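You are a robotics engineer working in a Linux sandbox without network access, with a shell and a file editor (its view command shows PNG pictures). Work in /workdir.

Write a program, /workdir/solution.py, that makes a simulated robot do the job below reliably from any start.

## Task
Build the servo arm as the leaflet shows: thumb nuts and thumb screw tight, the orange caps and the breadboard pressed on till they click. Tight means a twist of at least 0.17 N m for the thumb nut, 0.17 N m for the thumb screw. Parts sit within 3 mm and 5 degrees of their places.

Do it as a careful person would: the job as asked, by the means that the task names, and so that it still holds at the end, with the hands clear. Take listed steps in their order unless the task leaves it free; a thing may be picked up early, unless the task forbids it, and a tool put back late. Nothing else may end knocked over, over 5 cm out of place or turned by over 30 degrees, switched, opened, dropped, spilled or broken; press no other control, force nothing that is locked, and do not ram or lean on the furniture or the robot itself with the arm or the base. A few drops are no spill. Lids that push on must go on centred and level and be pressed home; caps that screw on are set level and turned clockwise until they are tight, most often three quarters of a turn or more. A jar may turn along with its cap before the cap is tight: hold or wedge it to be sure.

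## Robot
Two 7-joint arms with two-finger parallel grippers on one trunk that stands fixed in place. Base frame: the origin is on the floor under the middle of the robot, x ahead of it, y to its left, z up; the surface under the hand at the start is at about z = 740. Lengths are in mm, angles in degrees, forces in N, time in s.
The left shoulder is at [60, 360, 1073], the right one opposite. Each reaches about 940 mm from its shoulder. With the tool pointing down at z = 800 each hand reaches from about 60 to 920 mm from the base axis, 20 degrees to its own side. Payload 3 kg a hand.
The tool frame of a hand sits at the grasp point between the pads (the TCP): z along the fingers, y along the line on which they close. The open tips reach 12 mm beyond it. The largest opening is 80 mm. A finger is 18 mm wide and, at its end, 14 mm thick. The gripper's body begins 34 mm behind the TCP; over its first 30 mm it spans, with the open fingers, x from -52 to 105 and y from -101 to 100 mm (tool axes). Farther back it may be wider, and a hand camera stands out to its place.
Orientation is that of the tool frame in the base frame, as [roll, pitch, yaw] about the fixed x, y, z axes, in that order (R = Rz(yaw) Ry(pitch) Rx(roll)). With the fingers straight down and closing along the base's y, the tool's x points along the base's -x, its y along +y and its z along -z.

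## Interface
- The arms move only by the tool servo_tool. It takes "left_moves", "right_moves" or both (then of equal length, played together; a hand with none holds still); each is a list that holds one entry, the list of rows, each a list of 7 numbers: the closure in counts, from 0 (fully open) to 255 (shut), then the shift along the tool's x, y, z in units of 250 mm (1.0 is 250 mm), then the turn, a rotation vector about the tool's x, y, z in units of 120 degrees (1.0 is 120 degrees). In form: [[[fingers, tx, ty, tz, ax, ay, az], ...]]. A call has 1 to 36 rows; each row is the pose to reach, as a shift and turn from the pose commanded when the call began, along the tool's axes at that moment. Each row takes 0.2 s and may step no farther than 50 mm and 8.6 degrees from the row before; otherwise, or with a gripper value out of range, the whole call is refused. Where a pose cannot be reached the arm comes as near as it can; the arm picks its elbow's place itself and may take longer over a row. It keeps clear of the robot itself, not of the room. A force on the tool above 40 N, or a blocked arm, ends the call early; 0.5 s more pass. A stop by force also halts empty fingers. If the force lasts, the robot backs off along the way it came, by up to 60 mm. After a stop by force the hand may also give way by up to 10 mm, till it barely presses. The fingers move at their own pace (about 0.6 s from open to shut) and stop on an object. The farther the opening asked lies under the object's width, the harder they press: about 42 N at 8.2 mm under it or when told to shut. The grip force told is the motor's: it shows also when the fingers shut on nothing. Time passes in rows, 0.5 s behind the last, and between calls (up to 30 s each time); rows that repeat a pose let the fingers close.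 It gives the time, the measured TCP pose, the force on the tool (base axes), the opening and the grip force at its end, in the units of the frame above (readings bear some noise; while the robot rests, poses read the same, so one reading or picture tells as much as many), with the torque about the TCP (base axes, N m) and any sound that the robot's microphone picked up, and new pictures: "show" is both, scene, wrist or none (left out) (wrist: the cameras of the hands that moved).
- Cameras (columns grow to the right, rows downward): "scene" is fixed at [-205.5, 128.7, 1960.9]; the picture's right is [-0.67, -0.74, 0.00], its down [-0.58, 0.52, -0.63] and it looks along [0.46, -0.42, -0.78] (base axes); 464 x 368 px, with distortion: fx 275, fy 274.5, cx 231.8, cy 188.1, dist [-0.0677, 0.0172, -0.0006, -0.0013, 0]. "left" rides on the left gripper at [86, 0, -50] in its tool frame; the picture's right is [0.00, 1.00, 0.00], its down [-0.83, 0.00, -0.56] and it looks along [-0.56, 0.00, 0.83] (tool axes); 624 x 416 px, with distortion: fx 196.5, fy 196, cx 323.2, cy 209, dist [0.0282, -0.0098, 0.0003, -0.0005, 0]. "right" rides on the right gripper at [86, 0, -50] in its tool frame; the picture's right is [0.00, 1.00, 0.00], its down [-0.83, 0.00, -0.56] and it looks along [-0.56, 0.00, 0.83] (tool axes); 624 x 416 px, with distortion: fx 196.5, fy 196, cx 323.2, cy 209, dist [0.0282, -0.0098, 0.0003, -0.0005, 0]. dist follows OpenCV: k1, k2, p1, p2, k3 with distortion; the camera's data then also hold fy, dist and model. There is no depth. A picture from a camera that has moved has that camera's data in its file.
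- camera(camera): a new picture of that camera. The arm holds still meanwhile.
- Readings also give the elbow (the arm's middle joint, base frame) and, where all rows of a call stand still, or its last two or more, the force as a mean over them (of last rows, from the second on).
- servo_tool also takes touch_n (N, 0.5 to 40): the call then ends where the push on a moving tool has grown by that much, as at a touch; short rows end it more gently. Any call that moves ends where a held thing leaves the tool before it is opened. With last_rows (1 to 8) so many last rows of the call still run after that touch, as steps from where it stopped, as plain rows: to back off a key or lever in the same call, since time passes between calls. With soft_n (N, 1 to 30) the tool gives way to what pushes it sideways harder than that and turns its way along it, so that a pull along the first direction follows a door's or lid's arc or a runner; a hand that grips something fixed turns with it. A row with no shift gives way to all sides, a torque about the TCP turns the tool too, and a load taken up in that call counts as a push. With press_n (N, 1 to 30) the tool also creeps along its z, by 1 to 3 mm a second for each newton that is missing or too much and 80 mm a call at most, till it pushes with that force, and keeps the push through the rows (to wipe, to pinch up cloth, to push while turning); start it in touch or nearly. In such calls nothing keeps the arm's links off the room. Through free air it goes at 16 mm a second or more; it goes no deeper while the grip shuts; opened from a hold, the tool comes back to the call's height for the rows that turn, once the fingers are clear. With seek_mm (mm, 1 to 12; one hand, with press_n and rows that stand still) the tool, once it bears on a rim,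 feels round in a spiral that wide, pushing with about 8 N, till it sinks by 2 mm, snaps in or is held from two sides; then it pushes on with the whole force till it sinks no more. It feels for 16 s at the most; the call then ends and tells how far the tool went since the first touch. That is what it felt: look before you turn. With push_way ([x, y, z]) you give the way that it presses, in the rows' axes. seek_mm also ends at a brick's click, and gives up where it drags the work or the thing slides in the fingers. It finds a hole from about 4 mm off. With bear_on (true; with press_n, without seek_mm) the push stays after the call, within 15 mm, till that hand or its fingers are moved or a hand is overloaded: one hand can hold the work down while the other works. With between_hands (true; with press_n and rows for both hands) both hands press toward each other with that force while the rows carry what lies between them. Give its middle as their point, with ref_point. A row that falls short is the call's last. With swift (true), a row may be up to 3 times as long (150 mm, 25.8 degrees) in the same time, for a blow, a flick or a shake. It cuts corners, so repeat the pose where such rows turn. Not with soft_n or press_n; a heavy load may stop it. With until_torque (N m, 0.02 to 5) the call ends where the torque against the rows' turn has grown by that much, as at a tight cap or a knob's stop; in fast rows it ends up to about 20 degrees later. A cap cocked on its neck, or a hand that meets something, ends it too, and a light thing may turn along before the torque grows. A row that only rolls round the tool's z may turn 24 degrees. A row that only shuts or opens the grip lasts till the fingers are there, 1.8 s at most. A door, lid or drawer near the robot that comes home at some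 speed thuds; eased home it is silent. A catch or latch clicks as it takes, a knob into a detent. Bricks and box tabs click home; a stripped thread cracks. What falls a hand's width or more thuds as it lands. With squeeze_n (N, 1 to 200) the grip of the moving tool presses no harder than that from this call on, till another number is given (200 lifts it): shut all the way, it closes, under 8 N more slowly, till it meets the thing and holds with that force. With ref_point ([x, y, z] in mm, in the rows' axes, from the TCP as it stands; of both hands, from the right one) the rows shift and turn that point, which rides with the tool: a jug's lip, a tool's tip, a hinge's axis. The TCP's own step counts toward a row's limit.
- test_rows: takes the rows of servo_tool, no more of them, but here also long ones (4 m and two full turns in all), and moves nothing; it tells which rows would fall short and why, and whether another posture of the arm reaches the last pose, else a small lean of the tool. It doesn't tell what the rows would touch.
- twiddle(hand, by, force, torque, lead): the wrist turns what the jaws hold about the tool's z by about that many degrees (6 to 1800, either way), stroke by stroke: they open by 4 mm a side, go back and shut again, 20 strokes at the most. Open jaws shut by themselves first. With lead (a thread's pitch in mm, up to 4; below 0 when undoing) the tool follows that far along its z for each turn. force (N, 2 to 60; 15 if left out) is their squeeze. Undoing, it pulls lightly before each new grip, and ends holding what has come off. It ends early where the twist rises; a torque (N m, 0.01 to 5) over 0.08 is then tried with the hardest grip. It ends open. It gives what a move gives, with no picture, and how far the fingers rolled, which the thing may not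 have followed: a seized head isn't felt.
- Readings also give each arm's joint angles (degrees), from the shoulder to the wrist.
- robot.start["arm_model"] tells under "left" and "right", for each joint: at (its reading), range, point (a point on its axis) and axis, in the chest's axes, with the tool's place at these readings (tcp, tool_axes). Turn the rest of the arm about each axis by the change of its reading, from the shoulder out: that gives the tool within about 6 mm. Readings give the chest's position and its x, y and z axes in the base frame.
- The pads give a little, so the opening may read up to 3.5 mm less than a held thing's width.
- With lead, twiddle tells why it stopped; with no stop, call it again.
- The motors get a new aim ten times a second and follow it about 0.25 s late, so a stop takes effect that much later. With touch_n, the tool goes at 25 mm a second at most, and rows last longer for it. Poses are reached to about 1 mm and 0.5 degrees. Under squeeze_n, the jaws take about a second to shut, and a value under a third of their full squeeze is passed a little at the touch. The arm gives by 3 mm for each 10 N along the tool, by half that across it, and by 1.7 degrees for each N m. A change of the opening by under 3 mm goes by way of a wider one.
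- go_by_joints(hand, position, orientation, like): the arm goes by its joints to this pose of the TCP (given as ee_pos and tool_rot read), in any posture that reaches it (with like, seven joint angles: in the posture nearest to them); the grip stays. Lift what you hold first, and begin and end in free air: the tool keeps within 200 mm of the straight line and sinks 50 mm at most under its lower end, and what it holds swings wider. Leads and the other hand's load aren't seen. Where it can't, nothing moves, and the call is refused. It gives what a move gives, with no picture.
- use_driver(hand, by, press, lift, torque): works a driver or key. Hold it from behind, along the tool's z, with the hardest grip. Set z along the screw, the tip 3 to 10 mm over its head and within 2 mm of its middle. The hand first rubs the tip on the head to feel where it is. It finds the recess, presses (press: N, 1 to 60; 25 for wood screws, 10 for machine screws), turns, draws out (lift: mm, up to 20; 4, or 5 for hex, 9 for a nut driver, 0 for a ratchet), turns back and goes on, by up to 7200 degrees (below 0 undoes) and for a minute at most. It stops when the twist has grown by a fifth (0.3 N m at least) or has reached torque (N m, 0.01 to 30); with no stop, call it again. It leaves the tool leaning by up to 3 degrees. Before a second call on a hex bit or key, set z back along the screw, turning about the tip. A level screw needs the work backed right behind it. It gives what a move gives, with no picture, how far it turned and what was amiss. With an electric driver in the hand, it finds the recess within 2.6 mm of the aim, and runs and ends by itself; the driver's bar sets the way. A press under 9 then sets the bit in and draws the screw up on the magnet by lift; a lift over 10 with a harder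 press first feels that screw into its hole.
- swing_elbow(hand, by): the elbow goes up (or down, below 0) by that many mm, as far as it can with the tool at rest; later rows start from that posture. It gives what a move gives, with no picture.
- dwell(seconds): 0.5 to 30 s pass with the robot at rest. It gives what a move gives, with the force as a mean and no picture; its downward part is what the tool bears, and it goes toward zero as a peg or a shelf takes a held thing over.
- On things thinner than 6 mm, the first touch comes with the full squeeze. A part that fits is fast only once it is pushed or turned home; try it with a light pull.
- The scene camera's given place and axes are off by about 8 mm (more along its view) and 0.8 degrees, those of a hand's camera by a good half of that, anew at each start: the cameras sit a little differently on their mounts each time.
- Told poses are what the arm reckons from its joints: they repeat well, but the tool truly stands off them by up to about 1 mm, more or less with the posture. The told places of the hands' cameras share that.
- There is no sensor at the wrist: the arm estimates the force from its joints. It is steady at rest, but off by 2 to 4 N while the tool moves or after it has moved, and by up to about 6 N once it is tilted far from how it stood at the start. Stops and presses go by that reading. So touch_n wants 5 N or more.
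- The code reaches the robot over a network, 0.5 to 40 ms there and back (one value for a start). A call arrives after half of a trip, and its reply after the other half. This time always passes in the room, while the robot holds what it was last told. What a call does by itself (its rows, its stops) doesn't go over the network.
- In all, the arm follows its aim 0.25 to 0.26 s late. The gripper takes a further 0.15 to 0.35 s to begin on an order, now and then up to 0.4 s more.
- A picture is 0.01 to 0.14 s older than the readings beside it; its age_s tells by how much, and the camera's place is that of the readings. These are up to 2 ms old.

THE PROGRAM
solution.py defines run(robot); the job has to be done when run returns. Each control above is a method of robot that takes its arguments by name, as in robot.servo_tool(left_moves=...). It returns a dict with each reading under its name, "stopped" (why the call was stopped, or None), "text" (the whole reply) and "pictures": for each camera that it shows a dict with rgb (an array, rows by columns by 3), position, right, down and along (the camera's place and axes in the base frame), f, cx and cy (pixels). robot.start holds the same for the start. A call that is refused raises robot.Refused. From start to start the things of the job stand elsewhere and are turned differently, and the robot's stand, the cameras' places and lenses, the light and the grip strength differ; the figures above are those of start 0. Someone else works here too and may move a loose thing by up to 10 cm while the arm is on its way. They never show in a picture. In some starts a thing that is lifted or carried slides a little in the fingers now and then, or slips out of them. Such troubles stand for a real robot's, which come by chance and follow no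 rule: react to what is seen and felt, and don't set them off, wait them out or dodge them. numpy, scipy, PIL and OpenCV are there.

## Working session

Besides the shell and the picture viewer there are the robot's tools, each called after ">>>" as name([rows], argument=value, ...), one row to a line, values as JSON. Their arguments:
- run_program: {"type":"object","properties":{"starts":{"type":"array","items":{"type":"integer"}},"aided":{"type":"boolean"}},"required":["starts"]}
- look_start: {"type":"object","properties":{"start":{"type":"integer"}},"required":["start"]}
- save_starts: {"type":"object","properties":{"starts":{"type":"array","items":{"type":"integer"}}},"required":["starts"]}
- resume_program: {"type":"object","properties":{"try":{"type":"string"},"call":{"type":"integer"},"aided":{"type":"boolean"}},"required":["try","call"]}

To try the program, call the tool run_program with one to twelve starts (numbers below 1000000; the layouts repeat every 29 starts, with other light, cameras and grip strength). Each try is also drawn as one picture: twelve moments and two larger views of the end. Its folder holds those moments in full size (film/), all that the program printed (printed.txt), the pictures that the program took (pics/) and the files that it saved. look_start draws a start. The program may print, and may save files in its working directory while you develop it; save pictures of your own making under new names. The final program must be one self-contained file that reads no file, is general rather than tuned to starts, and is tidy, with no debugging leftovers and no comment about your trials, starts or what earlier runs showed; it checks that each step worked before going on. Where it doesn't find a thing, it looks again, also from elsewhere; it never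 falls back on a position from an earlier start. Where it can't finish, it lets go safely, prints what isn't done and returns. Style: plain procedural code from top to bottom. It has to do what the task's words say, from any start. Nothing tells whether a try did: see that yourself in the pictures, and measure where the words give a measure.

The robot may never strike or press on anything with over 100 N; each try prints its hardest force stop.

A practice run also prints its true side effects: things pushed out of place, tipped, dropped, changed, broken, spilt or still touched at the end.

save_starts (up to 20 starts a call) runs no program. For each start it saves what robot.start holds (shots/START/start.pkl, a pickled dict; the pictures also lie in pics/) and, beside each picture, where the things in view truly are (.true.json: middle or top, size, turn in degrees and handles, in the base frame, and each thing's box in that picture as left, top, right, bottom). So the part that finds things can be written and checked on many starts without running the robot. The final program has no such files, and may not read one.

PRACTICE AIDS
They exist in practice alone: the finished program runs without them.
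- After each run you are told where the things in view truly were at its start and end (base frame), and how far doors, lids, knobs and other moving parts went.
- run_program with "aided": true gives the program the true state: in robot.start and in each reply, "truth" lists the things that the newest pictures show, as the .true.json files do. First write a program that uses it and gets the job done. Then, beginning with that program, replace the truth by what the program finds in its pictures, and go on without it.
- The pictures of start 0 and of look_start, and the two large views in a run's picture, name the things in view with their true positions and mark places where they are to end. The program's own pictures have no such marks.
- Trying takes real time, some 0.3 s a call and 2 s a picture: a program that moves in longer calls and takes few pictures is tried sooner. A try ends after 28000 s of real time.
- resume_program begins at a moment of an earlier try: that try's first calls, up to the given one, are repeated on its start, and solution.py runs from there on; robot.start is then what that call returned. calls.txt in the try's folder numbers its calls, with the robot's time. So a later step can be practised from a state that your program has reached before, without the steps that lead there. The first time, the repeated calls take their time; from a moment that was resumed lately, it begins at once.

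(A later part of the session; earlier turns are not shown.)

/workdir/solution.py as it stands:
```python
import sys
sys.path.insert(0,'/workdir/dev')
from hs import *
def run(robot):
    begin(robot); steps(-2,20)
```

```bash
cd /workdir/dev; cat src/30_see.py
```

```text
# ------------------------------------------------------------------ pictures

def prepare(picture, hand, place):
    """Readies a picture taken by `hand` from the hand pose `place`."""
    image = cv2.GaussianBlur(picture['rgb'].astype(np.float32), (0, 0), 0.6)
    lens = [float(value) for value in (picture['f'], picture['fy'], picture['cx'], picture['cy'], *picture['dist'])]
    return dict(image=image, field=edge_field(image), lens=lens, hand=hand, place=place,
                shape=hand_shape(reading[hand + '_gripper_width']))


def edge_field(image):
    """How the edges of an image run, whatever their contrast: twice their angle, as a complex number."""
    dx = cv2.Sobel(image, cv2.CV_32F, 1, 0) / 8
    dy = cv2.Sobel(image, cv2.CV_32F, 0, 1) / 8
    xx, yy, xy = (np.einsum('ijk,ijk->ij', a, b) for a, b in ((dx, dx), (dy, dy), (dx, dy)))
    return (xx - yy + 2j * xy) / (xx + yy + 30)


def camera_of(picture):
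    return picture['place'] @ mounts[picture['hand']]


def project(picture, points):
    fx, fy, cx, cy, k1, k2, p1, p2, k3 = picture['lens']
    seen = carry(inv(camera_of(picture)).astype(points.dtype), points)
    ray = (seen[..., 0] + 1j * seen[..., 1]) / np.maximum(seen[..., 2], 1)
    r2 = np.minimum(abs(ray) ** 2, 4.5)
    skew = p2 + 1j * p1
    ray = ray * (1 + k1 * r2 + k2 * r2 ** 2 + k3 * r2 ** 3) + 2 * skew * r2 + np.conj(skew) * ray ** 2 * (r2 < 4.5)
    return fx * ray.real + cx + 1j * (fy * ray.imag + cy)


def sample(image, pixels, how=cv2.INTER_LINEAR):
    if np.iscomplexobj(image):
        return sample(image.view(np.float32).reshape(*image.shape, 2), pixels, how) @ np.array([1, 1j], np.complex64)
    return cv2.remap(image, pixels.real.astype(np.float32), pixels.imag.astype(np.float32), how)


def hidden(solid, points, eye):
    """Which points a prism hides from the eye, all in the prism's frame."""
    start = points @ solid['faces'][:, :3].T + solid['faces'][:, 3] + 0.1
    rate = (eye - points) @ solid['faces'][:, :3].T
    share = -start / np.where(abs(rate) < 1e-9, 1e-9, rate)
    return np.where(rate < 0, share, 0).max(1) < np.where(rate < 0, 1, share).min(1)


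def in_sight(picture, points, others):
    """Which points lie in the picture, and behind neither the hand nor any of the other parts."""
    height, width = picture['field'].shape
    pixels = project(picture, points)
    clear = (abs(pixels.real - width / 2) < width / 2 - 6) & (abs(pixels.imag - height / 2) < height / 2 - 6)
    eye = camera_of(picture)[:3, 3]
    screens = [(picture['shape'], picture['place'])] + [(SHAPES[part['kind']], part['pose']) for part in others]
    for shape, place in screens:
        local, local_eye = carry(inv(place), points), carry(inv(place), eye)
        for solid in shape:
            low = np.r_[solid['outline'].min(0), solid['low']]
            high = np.r_[solid['outline'].max(0), solid['high']]
            near = clear & (np.maximum(local, local_eye) > low).all(1) & (np.minimum(local, local_eye) < high).all(1)
            if near.any():
                clear[near] = ~hidden(solid, local[near], local_eye)
    return clear


def edges_facing(kind, eye):
    """The edges of a part by itself that an eye sees, in the part's frame."""
    edges = EDGES[kind]
    first, second = (((eye - edges[:, :3]) * edges[:, k:k + 3]).sum(1) > 0 for k in (6, 9))
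    keep = np.where(edges[:, 5] == 1, first != second, first | second)
    for k, solid in enumerate(SHAPES[kind]):
        keep &= (edges[:, 12] == k) | ~hidden(solid, edges[:, :3], eye)
    return edges[keep]


def sighting(picture, kind, place, movers=(), others=(), within=260):
    """The edges that a picture should show of a part. `movers` are the (key, frame) pairs that may shift it."""
    eye = camera_of(picture)[:3, 3]
    edges = edges_facing(kind, carry(inv(place), eye))
    points, ways = carry(place, edges[:, :3]), edges[:, 3:6] @ place[:3, :3].T
    keep = (norm(points - eye, axis=1) < within) & in_sight(picture, points, others)
    return dict(picture=picture, points=points[keep], ways=ways[keep], movers=list(movers))


def motion(movers, shifts):
    """The motion, in the room's frame, that shifts give to a sighting with these movers."""
    total = np.eye(4)
    for key, frame in movers:
        if key in shifts:
            total = total @ frame @ nudge(shifts[key]) @ inv(frame)
    return total


def outline_in_picture(seen, shifts):
    """A sighting's points, their pixels, the edges' normals there, and pixels per mm along the edges."""
    points = carry(motion(seen['movers'], shifts), seen['points'])
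    pixels = project(seen['picture'], points)
    along = (project(seen['picture'], points + 0.01 * seen['ways']) - pixels) / 0.01
    return points, pixels, 1j * along / abs(along), abs(along)


def nearest_edges(picture, pixels, normals, window):
    """How far along each normal the picture's edge lies, and how strong it is."""
    steps = span(window + 1, 0.5)
    profile = sum(sample(picture['image'], pixels[:, None] + normals[:, None] * (steps + side), cv2.INTER_CUBIC)
                  for side in (-0.7j, 0.7j)) / 2
    slope = norm(profile[:, 2:] - profile[:, :-2], axis=2)
    before, here, after = slope[:, :-2], slope[:, 1:-1], slope[:, 2:]
    merit = (here >= after) * (here > before) * np.sqrt(here) * np.exp(-1.4 * (steps[2:-2] / window) ** 2)
    best = np.arange(len(pixels)), merit.argmax(1)
    bend = np.minimum(before[best] - 2 * here[best] + after[best], -1e-6)
    offsets = steps[2:-2][best[1]] + np.clip(0.25 * (before[best] - after[best]) / bend, -0.5, 0.5)
    return offsets, here[best] * (merit[best] > 0)


def fit(sightings, slack, shifts=(), windows=(3.5, 3, 2.5, 2, 1.5, 1.5)):
    """The shifts that lay the sightings on their pictures' edges; `slack` is how far each is likely to go."""
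    keys = list(slack)
    spread = np.maximum(np.concatenate([slack[key] for key in keys]), 1e-3)
    start = np.concatenate([dict(shifts).get(key, np.zeros(6)) for key in keys])
    now = start.copy()
    for window in windows:
        shifts = dict(zip(keys, now.reshape(-1, 6)))
        matrix, vector = np.diag(spread ** -2.0), (start - now) / spread ** 2
        for seen in sightings:
            if len(seen['points']) < 5:
                continue
            points, pixels, normals, scale = outline_in_picture(seen, shifts)
            offsets, strength = nearest_edges(seen['picture'], pixels, normals, window)
            weights = np.clip((strength - 3) / 15, 0, 1) * np.minimum(scale / 1.5, 1) / (2 + 32 * (offsets / window) ** 2)
            pull = np.stack([((project(seen['picture'], points + 0.01 * axis) - pixels) / normals).real / 0.01
                             for axis in np.eye(3)], 1)
            rates = np.zeros((len(points), len(now)))
            for key, frame in seen['movers']:
                k = 6 * keys.index(key)
                rates[:, k:k + 3] = pull @ frame[:3, :3]
                rates[:, k + 3:k + 6] = np.radians(np.cross(points - frame[:3, 3], pull)) @ frame[:3, :3]
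            matrix += rates.T @ (rates * weights[:, None])
            vector += rates.T @ (offsets * weights)
        now = now + np.linalg.solve(matrix, vector)
    return dict(zip(keys, now.reshape(-1, 6)))


def sweep(sightings, key, trials, shifts=()):
    """Of many trial shifts of one mover, the one with which the sightings suit their pictures best."""
    turns = Rotation.from_rotvec(trials[:, 3:], degrees=True).as_matrix()
    merit, count = np.zeros(len(trials)), 1
    for seen in sightings:
        if len(seen['points']) < 5:
            continue
        frame = dict(seen['movers'])[key]
        every = 1 + len(seen['points']) // 150
        points, _, normals, _ = (values[::every] for values in outline_in_picture(seen, shifts))
        moved = carry(frame, carry(inv(frame), points) @ turns.transpose(0, 2, 1) + trials[:, None, :3])
        merit += every * (sample(seen['picture']['field'], project(seen['picture'], moved)) @ normals ** -2).real
        count += len(seen['points'])
    return trials[np.argmax(merit / count - 0.002 * norm(trials, axis=1))]


def support(sightings, shifts):
    """The share of the sightings' edges that the pictures bear out."""
    hits = [np.zeros(5)]
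    for seen in sightings:
        if len(seen['points']) >= 5:
            _, pixels, normals, _ = outline_in_picture(seen, shifts)
            offsets, strength = nearest_edges(seen['picture'], pixels, normals, 1.5)
            agree = (sample(seen['picture']['field'], pixels[:, None])[:, 0] / normals ** 2).real
            hits.append((abs(offsets) < 0.8) & (strength > 4) & (agree > 0.1))
    return np.concatenate(hits).mean()
```

```bash
cd /workdir/dev; cat src/40_find.py src/50_look.py
```

```text
# ------------------------------------------------------------------ finding parts

def told_camera(picture):
    return np.vstack([np.array([picture[key] for key in ('right', 'down', 'along', 'position')]).T, (0, 0, 0, 1)])


def take_picture(hand):
    servo(hand, [hand_pose(hand)], show='wrist')
    return prepare(reading['pictures'][hand], hand, hand_pose(hand))


def level_field(pictures, area, z):
    """The edges that lie at height z, as a map of the area merged from the pictures."""
    xs, ys = np.meshgrid(*area)
    points = np.dstack([xs, ys, np.full(xs.shape, z)]).astype(np.float32)
    coarse = cv2.resize(points, None, fx=0.2, fy=0.2)
    total, weights = 0, 0.1
    for picture in pictures:
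        away = camera_of(picture)[:3, 3] - coarse
        weight = (away[..., 2] * 200 / norm(away, axis=2) ** 2) ** 3
        weight *= in_sight(picture, coarse.reshape(-1, 3), ()).reshape(weight.shape)
        weight = cv2.resize(weight.astype(np.float32), xs.shape[::-1])
        total = total + weight * edge_field(sample(picture['image'], project(picture, points)))
        weights = weights + weight
    field = total / weights
    return cv2.GaussianBlur(np.dstack([field.real, field.imag]), (0, 0), 0.7)


def likely_places(kind, z, pictures, area, fields, others):
    """The poses at height z, off the other parts, where a part's upper outlines suit the pictures best."""
    edges = edges_facing(kind, np.array([0, 0, 1e5]))
    edges = edges[edges[:, 11] == 1]
    edges = edges[np.minimum(*((edges[:, 3:5] * np.roll(edges[:, 3:5], k, 0)).sum(1) for k in (-1, 1))) > 0.6]
    levels = 2 * np.round((z + edges[:, 2]) / 2)
    pitch = area[0][1] - area[0][0]
    spots, twists = (edges[:, 0] + 1j * edges[:, 1]) / pitch, (edges[:, 6] + 1j * edges[:, 7]) ** 2
    half = int(abs(spots).max()) + 2
    free = np.ones((len(area[1]), len(area[0])), np.float32)
    for part in others:
        cells = (carry(part['pose'], TOPS[part['kind']])[:, :2] - (area[0][0], area[1][0])) / pitch
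        cv2.fillConvexPoly(free, cv2.convexHull(cells.astype(np.int32)), 0)
    free = cv2.erode(free, np.ones((3, 3)))[..., None]
    period = SYMMETRY.get(kind, 360) or 1
    found = []
    for yaw in np.arange(0, period, 120 / half):
        turn, merit = np.exp(1j * np.radians(yaw)), 0
        for level in np.unique(levels):
            here = levels == level
            if here.mean() < 0.08:
                continue
            if level not in fields:
                fields[level] = level_field(pictures, area, level)
            stencil = np.zeros((2 * half + 1, 2 * half + 1), np.complex64)
            cells = np.round(spots[here] * turn + half * (1 + 1j))
            np.add.at(stencil, (cells.imag.astype(int), cells.real.astype(int)), twists[here] * turn ** 2)
            padded = cv2.copyMakeBorder(fields[level] * free, half, half, half, half, cv2.BORDER_CONSTANT)
            merit = merit + cv2.matchTemplate(padded, np.dstack([stencil.real, stencil.imag]), cv2.TM_CCORR)
        peaks = (merit == cv2.dilate(merit, np.ones((9, 9)))) & (merit > 0.5 * merit.max())
        found += [(merit[i, j], area[0][j], area[1][i], yaw) for i, j in zip(*np.nonzero(peaks))]
    kept = []
    for _, x, y, yaw in sorted(found, reverse=True):
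        if all(np.hypot(x - a, y - b) > 8 or abs(wrap(yaw - c, min(period, 180))) > 30 for a, b, c in kept):
            kept.append((x, y, yaw))
        if len(kept) == (3 if half > 30 else 10):
            break
    return [pose(x, y, z, yaw + flip) for x, y, yaw in kept for flip in ((0, 180) if period == 360 else (0,))]


def check_place(kind, place, pictures, others):
    """Fits a part near a pose in the pictures that show it best: how well they bear it out, and its pose."""
    movers = [('part', place)]
    distances = [norm(camera_of(picture)[:3, 3] - place[:3, 3]) for picture in pictures]
    views = [(sighting(pictures[k], kind, place, movers, others, 400), distances[k]) for k in np.argsort(distances)[:6]]
    views = [seen for seen, _ in sorted(views, key=lambda view: -len(view[0]['points']) / view[1] ** 2)[:4]]
    turn = 5 if SYMMETRY.get(kind, 360) else 0
    rough = sweep(views, 'part', grid(span(4.5, 1.5), span(4.5, 1.5), [0], [0], [0], span(2 * turn, 5)))
    shifts = fit(views, {'part': (3, 3, 0.3, 0, 0, turn)}, {'part': rough}, (3, 2.5, 2, 1.5))
    return support(views, shifts), place @ nudge(shifts['part'] * (1, 1, 0, 1, 1, 1))


def find(kind, pictures, area, fields, least=0.48):
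    """Adds a part of this kind that the pictures show on the mat and that is not known yet."""
    others = [part for part in parts if part['state'] != 'held']
    for lift in {PROPPED.get(kind, 0): None, 0: None}:
        places = likely_places(kind, mat['height'] + lift, pictures, area, fields, others)
        merit, place = max((check_place(kind, place, pictures, others) for place in places),
                           key=lambda result: result[0], default=(0, None))
        if merit > least:
            parts.append(dict(kind=kind, pose=place, state='loose'))
            return parts[-1]
    return None


def missing_kinds():
    wanted = ['base'] + [step['kind'] for step in STEPS]
    have = [part['kind'] for part in parts]
    return [kind for kind in SHAPES for _ in range(wanted.count(kind) - have.count(kind))]


def pad_sighting(pictures):
    """The open fingers' pads in the mean of one camera's pictures, which blurs all else."""
    image = np.mean([picture['image'] for picture in pictures], 0)
    starts, ends = np.vstack([PAD_EDGES, PAD_EDGES * (1, -1, 1)]).transpose(1, 0, 2)
    shares = np.linspace(0.15, 0.85, 30)[:, None, None]
    ways = (ends - starts) / norm(ends - starts, axis=1, keepdims=True)
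    return dict(picture=dict(pictures[0], image=image, field=edge_field(image), place=np.eye(4)),
                points=(starts + shares * (ends - starts)).reshape(-1, 3), ways=np.tile(ways, (30, 1)),
                movers=[(pictures[0]['hand'], np.eye(4))])


def lift_all(by):
    mat['height'] += by
    for part in parts:
        if part['state'] != 'held':
            part['pose'] = raised(part['pose'], by)


def calibrate(pictures, pads, windows):
    """Fits the cameras' mounts, the mat's height and the known parts to all the pictures at once."""
    slack = {'mat': (0, 0, 4, 0, 0, 0)}
    sightings = list(pads)
    for hand in HANDS:
        slack[hand], slack[hand, 'arm'] = (2, 2, 2, 0.6, 0.6, 0.6), (0.5, 0.5, 0.5, 0, 0, 0)
    for k, part in enumerate(parts):
        slack[k] = (2, 2, 0, 0, 0, 1)
        others = [other for other in parts if other is not part]
        for n, picture in enumerate(pictures):
            hand, place = picture['hand'], picture['place']
            slack['picture', n] = (0.3, 0.3, 0.3, 0.03, 0.03, 0.03)
            movers = [(hand, place), (('picture', n), place), ((hand, 'arm'), np.eye(4)), ('mat', np.eye(4)),
                      (k, part['pose'])]
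            sightings.append(sighting(picture, part['kind'], part['pose'], movers, others))
    shifts = fit(sightings, slack, windows=windows)
    for hand in HANDS:
        mounts[hand] = inv(nudge(shifts[hand])) @ mounts[hand]
    for k, part in enumerate(parts):
        part['pose'] = part['pose'] @ nudge(shifts[k])
    lift_all(shifts['mat'][2])


def photograph_mat(rise=0, turn=0):
    """Pictures of the whole working area, taken by each hand over its half."""
    pictures = []
    for hand in HANDS:
        take_over(hand)
        closure[hand] = 0
        for x, y, yaw in ((670, 250, 0), (790, 230, 0), (760, 110, -90), (660, 180, -90), (660, 40, 0), (740, -10, -30)):
            move(hand, pose(x, y * SIDE[hand], mat['height'] + 130 + rise, (yaw + turn) * SIDE[hand]))
            pictures.append(take_picture(hand))
    return pictures


def search_mat(kind):
    """Photographs the mat anew, checks the loose parts, and finds those that have gone from their places."""
    pictures = []
    for rise, turn in ((0, 0), (25, 25), (-10, -25)):
        pictures += photograph_mat(rise, turn)
        for part in [part for part in parts if part['state'] == 'loose']:
            merit, part['pose'] = check_place(part['kind'], part['pose'], pictures,
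                                              [other for other in parts if other is not part])
            if merit < 0.45:
                forget(part)
        fields = {}
        for missing in missing_kinds():
            find(missing, pictures, (np.arange(520, 940, 1.5), np.arange(-420, 420, 1.5)), fields)
        if loose(kind):
            return
    raise Trouble('cannot find the ' + kind)


def survey():
    """Calibrates the hand cameras and finds the kit."""
    mat.update(height=747, rests=np.array([[700, 0, 810]]))
    for hand in HANDS:
        mounts[hand] = inv(hand_pose(hand)) @ told_camera(robot.start['pictures'][hand])
    pictures = photograph_mat()
    pads = [pad_sighting([picture for picture in pictures if picture['hand'] == hand]) for hand in HANDS]
    for hand, seen in zip(HANDS, pads):
        rough = sweep([seen], hand, grid(span(12, 1), span(12, 1), span(15, 1), [0], [0], [0]))
        mounts[hand] = inv(nudge(fit([seen], {hand: (3, 3, 3, 0, 0, 0)}, {hand: rough})[hand])) @ mounts[hand]
    fields = {}
    for kind in ('base', 'boom', 'clamp', 'mount', 'counterweight', 'counterweight'):
        find(kind, pictures, (np.arange(530, 940, 2), np.arange(-410, 410, 2)), fields, least=0.35)
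    calibrate(pictures, pads, (7, 6, 5, 5, 4, 4))
    calibrate(pictures, pads, (4, 3, 3, 2.5, 2, 2))
    parts.clear()
    for rise, turn in ((25, 25), (-10, -25), (None, None)):
        fields = {}
        for kind in missing_kinds():
            find(kind, pictures, (np.arange(550, 920, 1.5), np.arange(-390, 390, 1.5)), fields)
        if not missing_kinds():
            break
        if rise is None:
            raise Trouble('cannot find the ' + ', '.join(missing_kinds()))
        pictures += photograph_mat(rise, turn)
    calibrate(pictures, pads, (2.5, 2, 1.5, 1.5))
    built['base'] = next(part for part in parts if part['kind'] == 'base')
    built['base']['state'] = 'built'
    propped = [part for part in parts if part['pose'][2, 3] > mat['height'] + 1]
    mat['rests'] = np.vstack([rest_points(part) for part in propped] + [np.empty((0, 3))])
    mat['kit'] = cv2.convexHull(standing_points(parts)[:, :2].astype(np.float32))


def rest_points(part):
    """The top of the rests or the holder that a part came on."""
    outlines, top = {
        'mount': ([oblong(8, 48, -30), oblong(8, 48, 30)], 0), 'clamp': ([oblong(8, 48, -30), oblong(8, 48, 30)], 0),
        'boom': ([oblong(8, 56, -45), oblong(8, 56, 55)], 0), 'cover': ([oblong(36, 8, 0, -12), oblong(36, 8, 0, 12)], 0),
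        'thumb screw': ([ring(8)], 21)}[part['kind']]
    return carry(part['pose'], top_points([prism(outline, top - 1, top) for outline in outlines]))


# ------------------------------------------------------------------ measuring from close by

def slack_of(part):
    """How far a part is likely to be from where it is thought to be."""
    turn = 1 if SYMMETRY.get(part['kind'], 360) else 0
    if part['state'] == 'held':
        return np.array([0.3, 0.3, 0.3, 1, 1, 0.5 * turn])
    if part['state'] == 'built' and part['kind'] != 'base':
        return np.array([0.3, 0.3, 0.1, 0, 0, 0.5 * turn])
    return np.array([0.7, 0.7, 0, 0, 0, turn])


def wide_trials(part):
    """Shifts to try on a part that may have been moved or have slid."""
    if part['state'] == 'held':
        return grid([0], [0], span(12, 0.5), [0], span(20, 4), [0])
    turns = span(3, 0.5) if part['kind'] in ('base', 'boom') else span(9, 3) if SYMMETRY.get(part['kind'], 360) else [0]
    return grid(span(9, 1.5), span(9, 1.5), [0], [0], [0], turns)


def movers_of(part, place):
    """A part moves by itself, and with what it is built on."""
    if part['state'] == 'held':
        return [(id(part), place)]
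    return (movers_of(part['host'], place) if 'host' in part else [('mat', np.eye(4))]) + [(id(part), part['pose'])]


def line_of_sight(picture, part):
    """A frame with x along the camera's view of a part, and how poorly the part's size tells its distance."""
    points = EDGES[part['kind']][:, :3]
    middle = carry(part['pose'], points.mean(0))
    x, y, z = middle - camera_of(picture)[:3, 3]
    frame = pose(*middle, *np.degrees([np.arctan2(y, x), np.arctan2(-z, np.hypot(x, y))]))
    return frame, (0.15 * norm([x, y, z]) / norm(points[:, :2].std(0)), 0, 0, 0, 0, 0)


def look(hand, *subjects):
    """Takes a picture and measures anew the parts that it shows. The subjects may be some way off.

    Each part gets a 'seen' value: the share of its edges that the picture bears out, or None if it is out of sight.
    """
    picture = take_picture(hand)
    place = picture['place']
    if held_by(hand):
        held_by(hand)['pose'] = place @ held_by(hand)['grip']
    views, slack = [], {'mat': (1, 1, 0.5, 0, 0, 0)}
    for part in parts:
        frame, slack['size', id(part)] = line_of_sight(picture, part)
        slack[id(part)] = slack_of(part)
        views.append(sighting(picture, part['kind'], part['pose'], [(('size', id(part)), frame)] + movers_of(part, place),
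                              [other for other in parts if other is not part], 230))
    standing = [seen for seen in views if 'mat' in dict(seen['movers'])]
    start = {'mat': sweep(standing, 'mat', grid(span(4, 0.5), span(4, 0.5), [0], [0], [0], [0]))}
    shifts = fit(views, slack, start)
    for part in subjects:
        key = id(part)
        own = [seen for seen in views if key in dict(seen['movers'])]
        trials = wide_trials(part)
        wide = slack | {key: np.maximum(slack[key], abs(trials).max(0) / 2)}
        other = fit(views, wide, start | {key: sweep(own, key, trials, start)})
        if support(own, other) > support(own, shifts) + 0.06:
            shifts, slack = other, wide
    for part, seen in zip(parts, views):
        part['seen'] = support([seen], shifts) if len(seen['points']) > 25 else None
        if part['kind'] != 'base' and (part['seen'] or 0) < 0.4:
            shifts[id(part)] = np.zeros(6)
    for part, seen in zip(parts, views):
        part['pose'] = motion(seen['movers'][1:], shifts) @ part['pose']
        if part['state'] == 'held':
            part['grip'] = inv(place) @ part['pose']
    mat['height'] += shifts['mat'][2]
    return picture
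```

```bash
cd /workdir/dev; cat src/60_plan.py
```

```text
# ------------------------------------------------------------------ choosing grasps

def clearance(place, opening, points):
    """The room between points and a hand that comes down to a pose with its fingers this far apart."""
    x, y, z = carry(inv(place), points).T
    thickness = np.clip(14 + 0.75 * (z - 3), 14, 27)
    finger = np.maximum.reduce([abs(x) - 9.5, opening / 2 - abs(y), abs(y) - opening / 2 - thickness, 4 * (-TIP - z)])
    body = np.maximum.reduce([abs(x) - 32, abs(y) - 103, 34 - z])
    camera = np.maximum.reduce([x - 56, -118 - x, abs(y) - 22, 37 - z])
    return min(finger.min(), body.min(), camera.min())


def strain(hand, place, opening, points):
    """How awkward a pose is for a hand: nothing if it is easy, infinite if it is no good."""
    spare, turn = reach_to_spare(hand, place), abs(wrist_turn(hand, place))
    far_side = carry(place, np.array([(-118, 0, 40), (0, 110, 40), (0, -110, 40)]))[:, 0].max()
    if spare < 2 or turn > 156 or far_side > mat['kit'][..., 0].max() + 75:
        return np.inf
    room = clearance(place, opening, points)
    if room < 1:
        return np.inf
    return max(0, 20 - spare) ** 2 / 40 + max(0, 7 - room) ** 2 / 3 + (turn / 110) ** 2


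def grips(part):
    """The ways to hold a part, as its pose in the hand and a cost for the hand's lean."""
    x, y, tip, turn, _ = GRASPS[part['kind']]
    tip = max(tip, mat['height'] + 0.7 - part['pose'][2, 3])
    turns = np.arange(0, 360, 15) - yaw_of(part['pose']) if turn is None else (turn, turn + 180)
    leans = (0,) if part['kind'] in (*SCREWED, *PRESSED) else (0, -5, 5, -10, 10)
    for turn, lean in itertools.product(turns, leans):
        yield inv(pose(x, y, tip + TIP + 0.15 * abs(lean), turn, lean)), abs(lean) / 3


def opening_for(part):
    return GRASPS[part['kind']][4] + (5.5 if 'finger' in part['kind'] else 8)


def best_carry(part, goal, hands=HANDS, points=None):
    """The easiest way for one hand to take a part to a goal, as (cost, hand, grip, goal), or None."""
    if points is None:
        points = standing_points([other for other in parts if other is not part])
    period = SYMMETRY.get(part['kind'], 360)
    spins = np.arange(0, 360, period) if period else np.arange(0, 360, 15) + yaw_of(part['pose']) - yaw_of(goal)
    goals = [goal @ pose(yaw=spin) for spin in spins]
    known = {}

    def cost_at(hand, place):
        key = hand, (np.round(place, 2) + 0).tobytes()
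        if key not in known:
            known[key] = strain(hand, place, opening_for(part), points)
        return known[key]

    best = None
    for hand, (grip, cost) in itertools.product(hands, grips(part)):
        taking = part['pose'] @ inv(grip)
        cost += cost_at(hand, taking)
        for end in goals if cost < (best[0] if best else np.inf) else ():
            giving = end @ inv(grip)
            total = cost + cost_at(hand, giving) + abs(wrist_turn(hand, giving) - wrist_turn(hand, taking)) / 150
            if total < (best[0] if best else np.inf):
                best = total, hand, grip, end
    return best


def best_stroke(hand, part, goal):
    """The longest clockwise turn that a hand can give a part at its goal: the hand's first yaw, and how far."""
    points = standing_points([other for other in parts if other is not part])
    spot = carry(goal, np.array([0, 0, GRASPS[part['kind']][2] + TIP]))
    yaws = np.arange(360, -360, -5)
    free = [strain(hand, pose(*spot, yaw), opening_for(part) + 3, points) < np.inf for yaw in yaws] + [False]
    first, length = max(((yaw, 5 * (free.index(False, k) - k - 1)) for k, yaw in enumerate(yaws)), key=lambda run: run[1])
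    return first - max(0, length - 240) / 2, min(length, 240)


def seat(step, host):
    """Where the leaflet wants a step's part. The boom goes along the base, whatever play its horn has."""
    place = host['pose']
    if step['kind'] == 'boom':
        place = pose(*place[:3, 3], yaw_of(built['base']['pose']))
    return place @ pose(*step['place'])


def outlook(steps):
    """The parts of these steps as they will stand, each on the one before."""
    hosts, coming = dict(built), []
    for step in steps:
        hosts[step['kind']] = dict(kind=step['kind'], pose=seat(step, hosts[step['host']]), state='built')
        coming.append(hosts[step['kind']])
    return coming


def free_spots(part, points):
    """Places on the mat with room round them for a part, the nearest first."""
    x, y, width, height = cv2.boundingRect(mat['kit'])
    spots = [spot for spot in grid(np.arange(x, x + width, 15), np.arange(y, y + height, 15))
             if cv2.pointPolygonTest(mat['kit'], tuple(spot), True) > 12]
    nearby = KDTree(points[:, :2])
    for spot in sorted(spots, key=lambda spot: norm(spot - part['pose'][:2, 3])):
        place = pose(*spot, mat['height'], yaw_of(built['base']['pose']))
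        if nearby.query(carry(place, TOPS[part['kind']])[:, :2])[0].min() > 22:
            yield place


def best_stopover(part, goal, coming=()):
    """The easiest way to a free spot from which a part gets to its goal even once the coming parts are on."""
    others = [other for other in parts if other is not part]
    later = standing_points(others + list(coming))
    best = None
    for place in free_spots(part, later):
        onward = best_carry(dict(part, pose=place), goal, points=later)
        first = onward and best_carry(part, place)
        if first and (not best or first[0] + onward[0] < best[0]):
            best = first[0] + onward[0], *first[1:]
            if best[0] < 8:
                break
    return best
```

```bash
cd /workdir/dev; cat src/70_work.py; cat hs.py; cat go.sh mk.sh
```

```text
# ------------------------------------------------------------------ taking and giving

def shut(hand):
    closure[hand] = 255
    servo(hand, [hand_pose(hand)] * 4)


def holds(hand, part):
    return -5 < reading[hand + '_gripper_width'] - GRASPS[part['kind']][4] < 2


def pick(part, hand, grip):
    """Looks at a part from just above it and takes hold of it."""
    take_over(hand)
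    closure[hand] = 0
    travel(hand, raised(part['pose'] @ inv(grip), 50))
    look(hand, part)
    if (part['seen'] or 0) < 0.45:
        return False
    target = part['pose'] @ inv(grip)
    closure[hand] = counts(opening_for(part))
    move(hand, raised(target, 28), step=8, rest=2)
    if move(hand, raised(target, 3), step=5, touch_n=10):
        settle(hand, target, 0.4)
        shut(hand)
        if holds(hand, part):
            held = inv(hand_pose(hand)) @ part['pose']
            held[1, 3] = grip[1, 3]
            part.update(state='held', hand=hand, grip=held)
            return True
    set_fingers(hand, opening_for(part))
    move(hand, raised(hand_pose(hand), 50), step=15)
    return False


def let_go(part, state, host=None):
    """Opens the hand that holds a part and lifts it clear."""
    hand = part['hand']
    part.update(state=state, pose=hand_pose(hand) @ part['grip'])
    if host:
        part['host'] = host
    set_fingers(hand, opening_for(part))
    move(hand, raised(hand_pose(hand), 40), step=8)


def set_down(part, goal):
    hand = part['hand']
    travel(hand, raised(goal @ inv(part['grip']), 10))
    move(hand, raised(goal @ inv(part['grip']), -0.5), step=2, rest=1, touch_n=8)
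    let_go(part, 'loose')
    part['pose'] = goal
    look(hand, part)


def bring_base_near():
    """Slides the bare base toward the robot, as far as there is room, so that both hands reach its middle."""
    base = built['base']
    for _ in range(3):
        others = standing_points([part for part in parts if part is not base])
        x, y, z = carry(inv(base['pose']), others).T
        room = (-y - 52)[(abs(x) < 170) & (y < 0)].min(initial=99)
        by = min(base['pose'][0, 3] - 766, room - 3, 30)
        if by < 2.5:
            return
        goal = base['pose'] @ pose(np.clip(base['pose'][1, 3] + 20, -12, 12), -by)
        choice = best_carry(base, goal)
        if not choice:
            return
        _, hand, grip, _ = choice
        if pick(base, hand, grip):
            settle(hand, goal @ inv(base['grip']), 0.5)
            let_go(base, 'built')
            base['pose'] = goal
            look(hand, base)


def make_room(first):
    """Sets aside the loose parts that the hands could hardly get at once the steps from `first` on are under way."""
    for last in range(first + 1, len(STEPS)):
        *coming, final = outlook(STEPS[first:last + 1])
        for part in loose(final['kind']):
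            later = standing_points([other for other in parts if other is not part] + coming)
            direct = best_carry(part, final['pose'], points=later)
            choice = (not direct or direct[0] > 12) and best_stopover(part, final['pose'], coming)
            if choice and pick(part, *choice[1:3]):
                set_down(part, choice[3])


def twist(hand, by, rate, lead=0, **options):
    """Turns a hand clockwise, `rate` degrees a row, once its fingers have shut or opened."""
    start = hand_pose(hand)
    shares = np.linspace(0, 1, int(np.ceil(abs(by) / rate)) + 1)
    return servo(hand, [start @ pose(z=-share * lead * by / 360, yaw=-share * by) for share in shares], **options)


def thread_catches(hand, sweep):
    """Gives a nut or screw its first turn, then tries it with a light pull."""
    twist(hand, sweep, 16, PITCH)
    low = hand_pose(hand)[2, 3]
    move(hand, raised(hand_pose(hand), 5), step=2.6, rest=1)
    return hand_pose(hand)[2, 3] < low + 1.5


def twist_rises(part, by, rate, torque):
    """Turns a nut or screw with a fresh grip, and goes back open. Tells whether the twist grew to `torque`."""
    hand = part['hand']
    start = yaw_of(hand_pose(hand))
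    closure[hand] = 255
    twist(hand, by, rate, PITCH, until_torque=torque)
    rose = 'torque' in (reading['stopped'] or '')
    closure[hand] = counts(opening_for(part))
    twist(hand, wrap(yaw_of(hand_pose(hand)) - start + 130) - 130, 24, PITCH)
    return rose


def tighten(part, place, sweep):
    """Runs a caught nut or screw down, pulls it tight, and tries the twist slowly with a new grip."""
    hand = part['hand']
    closure[hand] = counts(opening_for(part))
    twist(hand, -sweep, 24)
    settle(hand, place)
    for _ in range(int((SCREWED[part['kind']] / PITCH + 6) * 360 / sweep)):
        if twist_rises(part, sweep, 24, 0.2):
            twist_rises(part, 40, 4, 0.27)
            if twist_rises(part, 16, 4, 0.2):
                return
    raise Trouble('the ' + part['kind'] + ' does not get tight')


def clicked():
    return [sound for sound in sounds if sound in ('snap', 'click', 'pop')][-1:] in (['snap'], ['click'])


def insert(part, step, spin):
    """Lines a held part up over its place and slides it on; where it bears on a rim, it feels for the way in."""
    kind, hand, host, slide = part['kind'], part['hand'], built[step['host']], step['slide']
    if kind in SCREWED:
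        yaw, sweep = best_stroke(hand, part, seat(step, host))
        spin = yaw + yaw_of(part['grip']) - yaw_of(seat(step, host))

    def aim(height):
        return raised(seat(step, host) @ pose(yaw=spin) @ inv(part['grip']), height)

    def height():
        return hand_pose(hand)[2, 3] - aim(0)[2, 3]

    def sink_to(level, **options):
        move(hand, raised(hand_pose(hand), level - height()), **options)

    travel(hand, aim(slide + 30))
    look(hand, built['base'], part)
    sounds.clear()
    for attempt in range(4):
        move(hand, aim(slide + 8), step=8)
        look(hand, built['base'], part)
        settle(hand, aim(slide + 2))
        sink_to(slide - 3, step=1.7, rest=1)
        if attempt and height() > slide - 1.7:
            servo(hand, [hand_pose(hand)] * 2, press_n=8, seek_mm=3)
        if height() < slide - 1.7:
            if kind in PRESSED:
                sink_to(-14 - 2 * attempt, step=3, touch_n=15 + 3 * attempt)
            else:
                sink_to(SCREWED.get(kind, 0) - 1.8, step=5, touch_n=10)
        if kind in SCREWED:
            if height() < SCREWED[kind] + 1.5 and thread_catches(hand, sweep):
                tighten(part, pose(*carry(seat(step, host), np.array([0, 0, GRASPS[kind][2] + TIP + 0.5])), yaw), sweep)
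                return True
        elif clicked() if kind in PRESSED else height() < 1.5:
            return True
        sink_to(slide + 6, step=8)
    return False


def try_step(step):
    """Brings a step one carry nearer to its end, and tells whether it is done."""
    kind, host = step['kind'], built[step['host']]
    if not loose(kind):
        search_mat(kind)
    options = [(best_carry(part, seat(step, host)), part) for part in loose(kind)]
    direct, part = min(options, key=lambda option: option[0][0] if option[0] else np.inf)
    choice = direct or best_stopover(part, seat(step, host))
    if not choice:
        raise Trouble('cannot get at the ' + kind)
    _, hand, grip, goal = choice
    if not pick(part, hand, grip):
        search_mat(kind)
        return False
    if not direct:
        set_down(part, goal)
        return False
    if not insert(part, step, yaw_of(goal) - yaw_of(seat(step, host))):
        raise Trouble('cannot seat the ' + kind)
    let_go(part, 'built', host)
    part['pose'] = seat(step, host)
    built[kind] = part
    look(hand, built['base'], part)
    return True


def carry_out(step):
    for _ in range(8):
        try:
            if step['kind'] == 'boom':
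                make_room(STEPS.index(step))
            if try_step(step):
                return
        except Dropped:
            search_mat(step['kind'])
    raise Trouble('cannot get the ' + step['kind'] + ' to its place')
"""dev harness: logging, overlays, checkpoints"""
import sys,os,time,glob; sys.path.insert(0,'/workdir/dev')
from dv import *
LAST=[0]; LOG=None; NCALL=[0]; NLOOK=[0]; TRUTH={}; VERB=[1]
def log(*a):
    print(*a,file=LOG,flush=True)
def f1(v): return '['+' '.join(f'{x:.1f}' for x in v)+']'
def f2(v): return '['+' '.join(f'{x:.2f}' for x in v)+']'
class Wrap:
    def __init__(s,r): s.r=r; s.start=r.start; s.Refused=r.Refused
    def __getattr__(s,n):
        f=getattr(s.r,n)
        def g(**k):
            NCALL[0]+=1; r=f(**k); LAST[0]=r
            for t in r.get('truth') or []: TRUTH.setdefault(t['name'],[]).append(t)
            extra=[l for l in r['text'].split('\n') if not l.startswith(('time','left_','right_','chest','truth')) and 'joints allow a turn' not in l]
            if extra and n!='camera': log('    !',NCALL[0],n,' | '.join(extra).replace('the force on the tool changed by as much as was asked; the commanded pose now lies on the row\'s line, as far along as the tool got','TOUCH')[:500])
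            return r
        return g
_servo=C.servo
def servo(hand,places,**o):
    t0=time.time(); ok=_servo(hand,places,**o); r=C.reading; e=hand_pose(hand)[:3,3]-places[-1][:3,3]; a=as_vector(inv(places[-1])@hand_pose(hand))[3:]
    if 'show' not in o: log(f"  {NCALL[0]} {sys._getframe(2).f_code.co_name[:9]:9s} {hand[0]} n{len(places)} {f1(places[-1][:3,3])} y{yaw_of(places[-1]):.0f} e{f1(e)} {norm(a):.1f} F{f1(r[hand+'_ft_force'])} Tz{r[hand+'_torque'][2]:.2f} w{r[hand+'_gripper_width']}/{r[hand+'_finger_force']} t{r['time']:.0f} {time.time()-t0:.1f}s",o or '')
    return ok
C.servo=servo
_look=C.look
def look(hand,*sub,**k):
    b=C.built['base']; old={id(p):(p['grip'].copy() if p['state']=='held' else p['pose'].copy()) for p in C.parts}; mh=C.mat['height']
    pre=pickle.dumps((C.parts,C.built,C.mat,C.mounts,[[id(q) for q in C.parts].index(id(p)) for p in sub])); t0=time.time()
    pic=_look(hand,*sub,**k); NLOOK[0]+=1; o=[]
    for p in C.parts:
        if p.get('seen') is None: continue
        if p['state']=='held': o.append(f"HELD {p['kind']} {p['seen']:.2f} d{f1(as_vector(p['grip'])[:3]-as_vector(old[id(p)])[:3])} r{f1(as_vector(p['grip']@inv(old[id(p)]))[3:])}")
        elif any(p is q for q in sub): o.append(f"SUB {p['kind']} {p['seen']:.2f} d{f1(as_vector(inv(old[id(p)])@p['pose'])[[0,1,5]])}")
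        elif p['state']=='built': o.append(f"{p['kind'][:5]}:{p['seen']*100:.0f}")
        elif p['seen']<.4: o.append(f"?{p['kind'][:5]}:{p['seen']*100:.0f}")
    o+=truth_err([p for p in C.parts if p['state']=='held' or any(p is q for q in sub)])
    log(f"  LOOK {NCALL[0]} dz{C.mat['height']-mh:.2f} mat{C.mat['height']:.1f}",'; '.join(o),f'{time.time()-t0:.1f}s')
    os.makedirs('ov',exist_ok=True); pickle.dump((pre,LAST[0]['pictures'][hand],{k:v for k,v in C.reading.items() if k!='pictures'},hand,C.parts,pic['place']),open(f'ov/{NCALL[0]}.pkl','wb'))
    return pic
C.look=look
NAMES={'base':'arm base','mount':'servo mount','clamp':'servo clamp','cap':' cap','sleeve':'sleeve','horn':'horn','boom':'boom','cover':'cover'}
def truth_of(p,T=None):
    T=T if T is not None else (LAST[0].get('truth') or [])
    P=np.vstack([np.c_[q['outline'],np.full(len(q['outline']),z)] for q in SHAPES[p['kind']] for z in (q['low'],q['high'])]); c=carry(p['pose'],(P.min(0)+P.max(0))/2)
    c_=[t for t in T if NAMES.get(p['kind'],p['kind']) in t['name']]
    if not c_: return None
    t=min(c_,key=lambda t:norm(c-t['centre'])); per=SYMMETRY.get(p['kind'],360)
    return t,c-t['centre'],(wrap(yaw_of(p['pose'])-t['yaw'],min(per,180)) if per else 0)
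def truth_err(ps):
    o=[]
    for p in ps:
        r=truth_of(p)
        if r: o.append(f"T-{p['kind'][:5]}{f1(r[1])}{r[2]:.0f}"+(f" tilt{r[0]['tilt']}" if r[0].get('tilt') else ''))
    return o
def key(r): return f"{r['time']:.0f}_{r['left_ee_pos'][0]:.0f}_{r['right_ee_pos'][0]:.0f}"
def ckpt(tag,**extra):
    d=os.path.basename(os.getcwd())
    pickle.dump((tag,NCALL[0],C.parts,C.built,C.mat,(C.mounts,),C.closure,extra),open(f'/workdir/dev/ckpt/{d}_{NCALL[0]}.pkl','wb'))
    log(f'=== {tag} call {NCALL[0]} t {C.reading["time"]:.0f} real {time.time()-T0[0]:.0f}')
T0=[0]
def begin(robot,resume=None):
    global LOG
    LOG=open('log.txt','w'); C.robot=Wrap(robot); C.reading=robot.start; T0[0]=time.time()
    if resume:
        tag,NCALL[0],p,b,m,mo,cl,extra=pickle.load(open(f'/workdir/dev/ckpt/{resume[0]}_{resume[1]}.pkl','rb'))
        C.parts[:]=p; C.built.update(b); C.mat.update(m); C.mounts.update(mo[0]); C.closure.update(cl); return extra
def rel():
    b=C.built['base']['pose']; log('  REL base',f1(b[:3,3]),f'{yaw_of(b):.1f}','; '.join(f"{p['kind'][:6]} {f1(as_vector(inv(b)@p['pose'])[[0,1,2,5]])}" for p in C.parts if p['state']=='built' and p['kind']!='base'))
def grab(k):
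    step=STEPS[k]; host=C.built[step['host']]
    options = [(best_carry(part, seat(step, host)), part) for part in parts if part['kind'] == step['kind'] and part['state'] == 'loose']
    (_,hand,grip,goal),part=min(options,key=lambda o:o[0][0] if o[0] else np.inf); spin = yaw_of(goal) - yaw_of(seat(step, host))
    assert C.pick(part,hand,grip)
    def aim(h): return raised(seat(step, host) @ pose(0,0, 0, spin) @ inv(part['grip']), h)
    slide=step['slide']; C.travel(hand,aim(slide+30)); C.look(hand,C.built['base'],part); C.move(hand,aim(slide+8),step=8); C.look(hand,C.built['base'],part); C.settle(hand,aim(slide+2))
    return part,hand,aim,slide
def st(tag,hand,aim):
    r=C.reading; log(tag,NCALL[0],f2(as_vector(inv(aim(0))@hand_pose(hand))),'F',r[hand+'_ft_force'],'T',r[hand+'_torque'],'w',r[hand+'_gripper_width'],r[hand+'_finger_force'],'t',r['time'],f'real {time.time()-T0[0]:.0f}')

def alltruth():
    log('  TRUTH',' | '.join(f"{t['name'][-12:]} {t['centre']} y{t['yaw']:.0f} t{t['tilt']}" for t in (v[-1] for v in TRUTH.values())))
_search=C.search_mat
def search_mat(kind):
    log('  SEARCH',kind,NCALL[0],'missing',missing_kinds()); ckpt('presearch',k=K[0]); old={id(p):p['pose'].copy() for p in C.parts}
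    try: _search(kind)
    finally:
        log('  FOUND',[(p['kind'],f1(p['pose'][:3,3]),round(yaw_of(p['pose'])),truth_err([p])) for p in C.parts if id(p) not in old],'missing',missing_kinds()); alltruth()
C.search_mat=search_mat
K=[0]
def steps(k0,k1,skip=()):
    import traceback
    try:
        if k0<-1: C.survey(); ckpt('survey',k=-1); log('  SURVEY',' '.join(truth_err(C.parts)))
        if k0<0: C.bring_base_near(); ckpt('base',k=0)
        for k in range(max(k0,0),k1):
            if k in skip: continue
            K[0]=k; C.carry_out(STEPS[k]); ckpt(STEPS[k]['kind'],k=k+1); rel()
        for h in HANDS: C.park(h)
        log('DONE')
    except Exception: log('FAILED',traceback.format_exc()); print(traceback.format_exc())
#!/bin/bash
# go.sh RUN CALL KEND : write a resume stub
bash /workdir/dev/mk.sh
cat > /workdir/solution.py <<EOF
import sys
sys.path.insert(0,'/workdir/dev')
from hs import *
def run(robot):
    k0=begin(robot,('$1',$2))['k']
    for k in range(k0,$3):
        C.carry_out(STEPS[k]); ckpt(STEPS[k]['kind'],k=k+1); rel()
EOF
#!/bin/bash
cat /workdir/dev/src/[0-9]*.py > /workdir/dev/core.py
```

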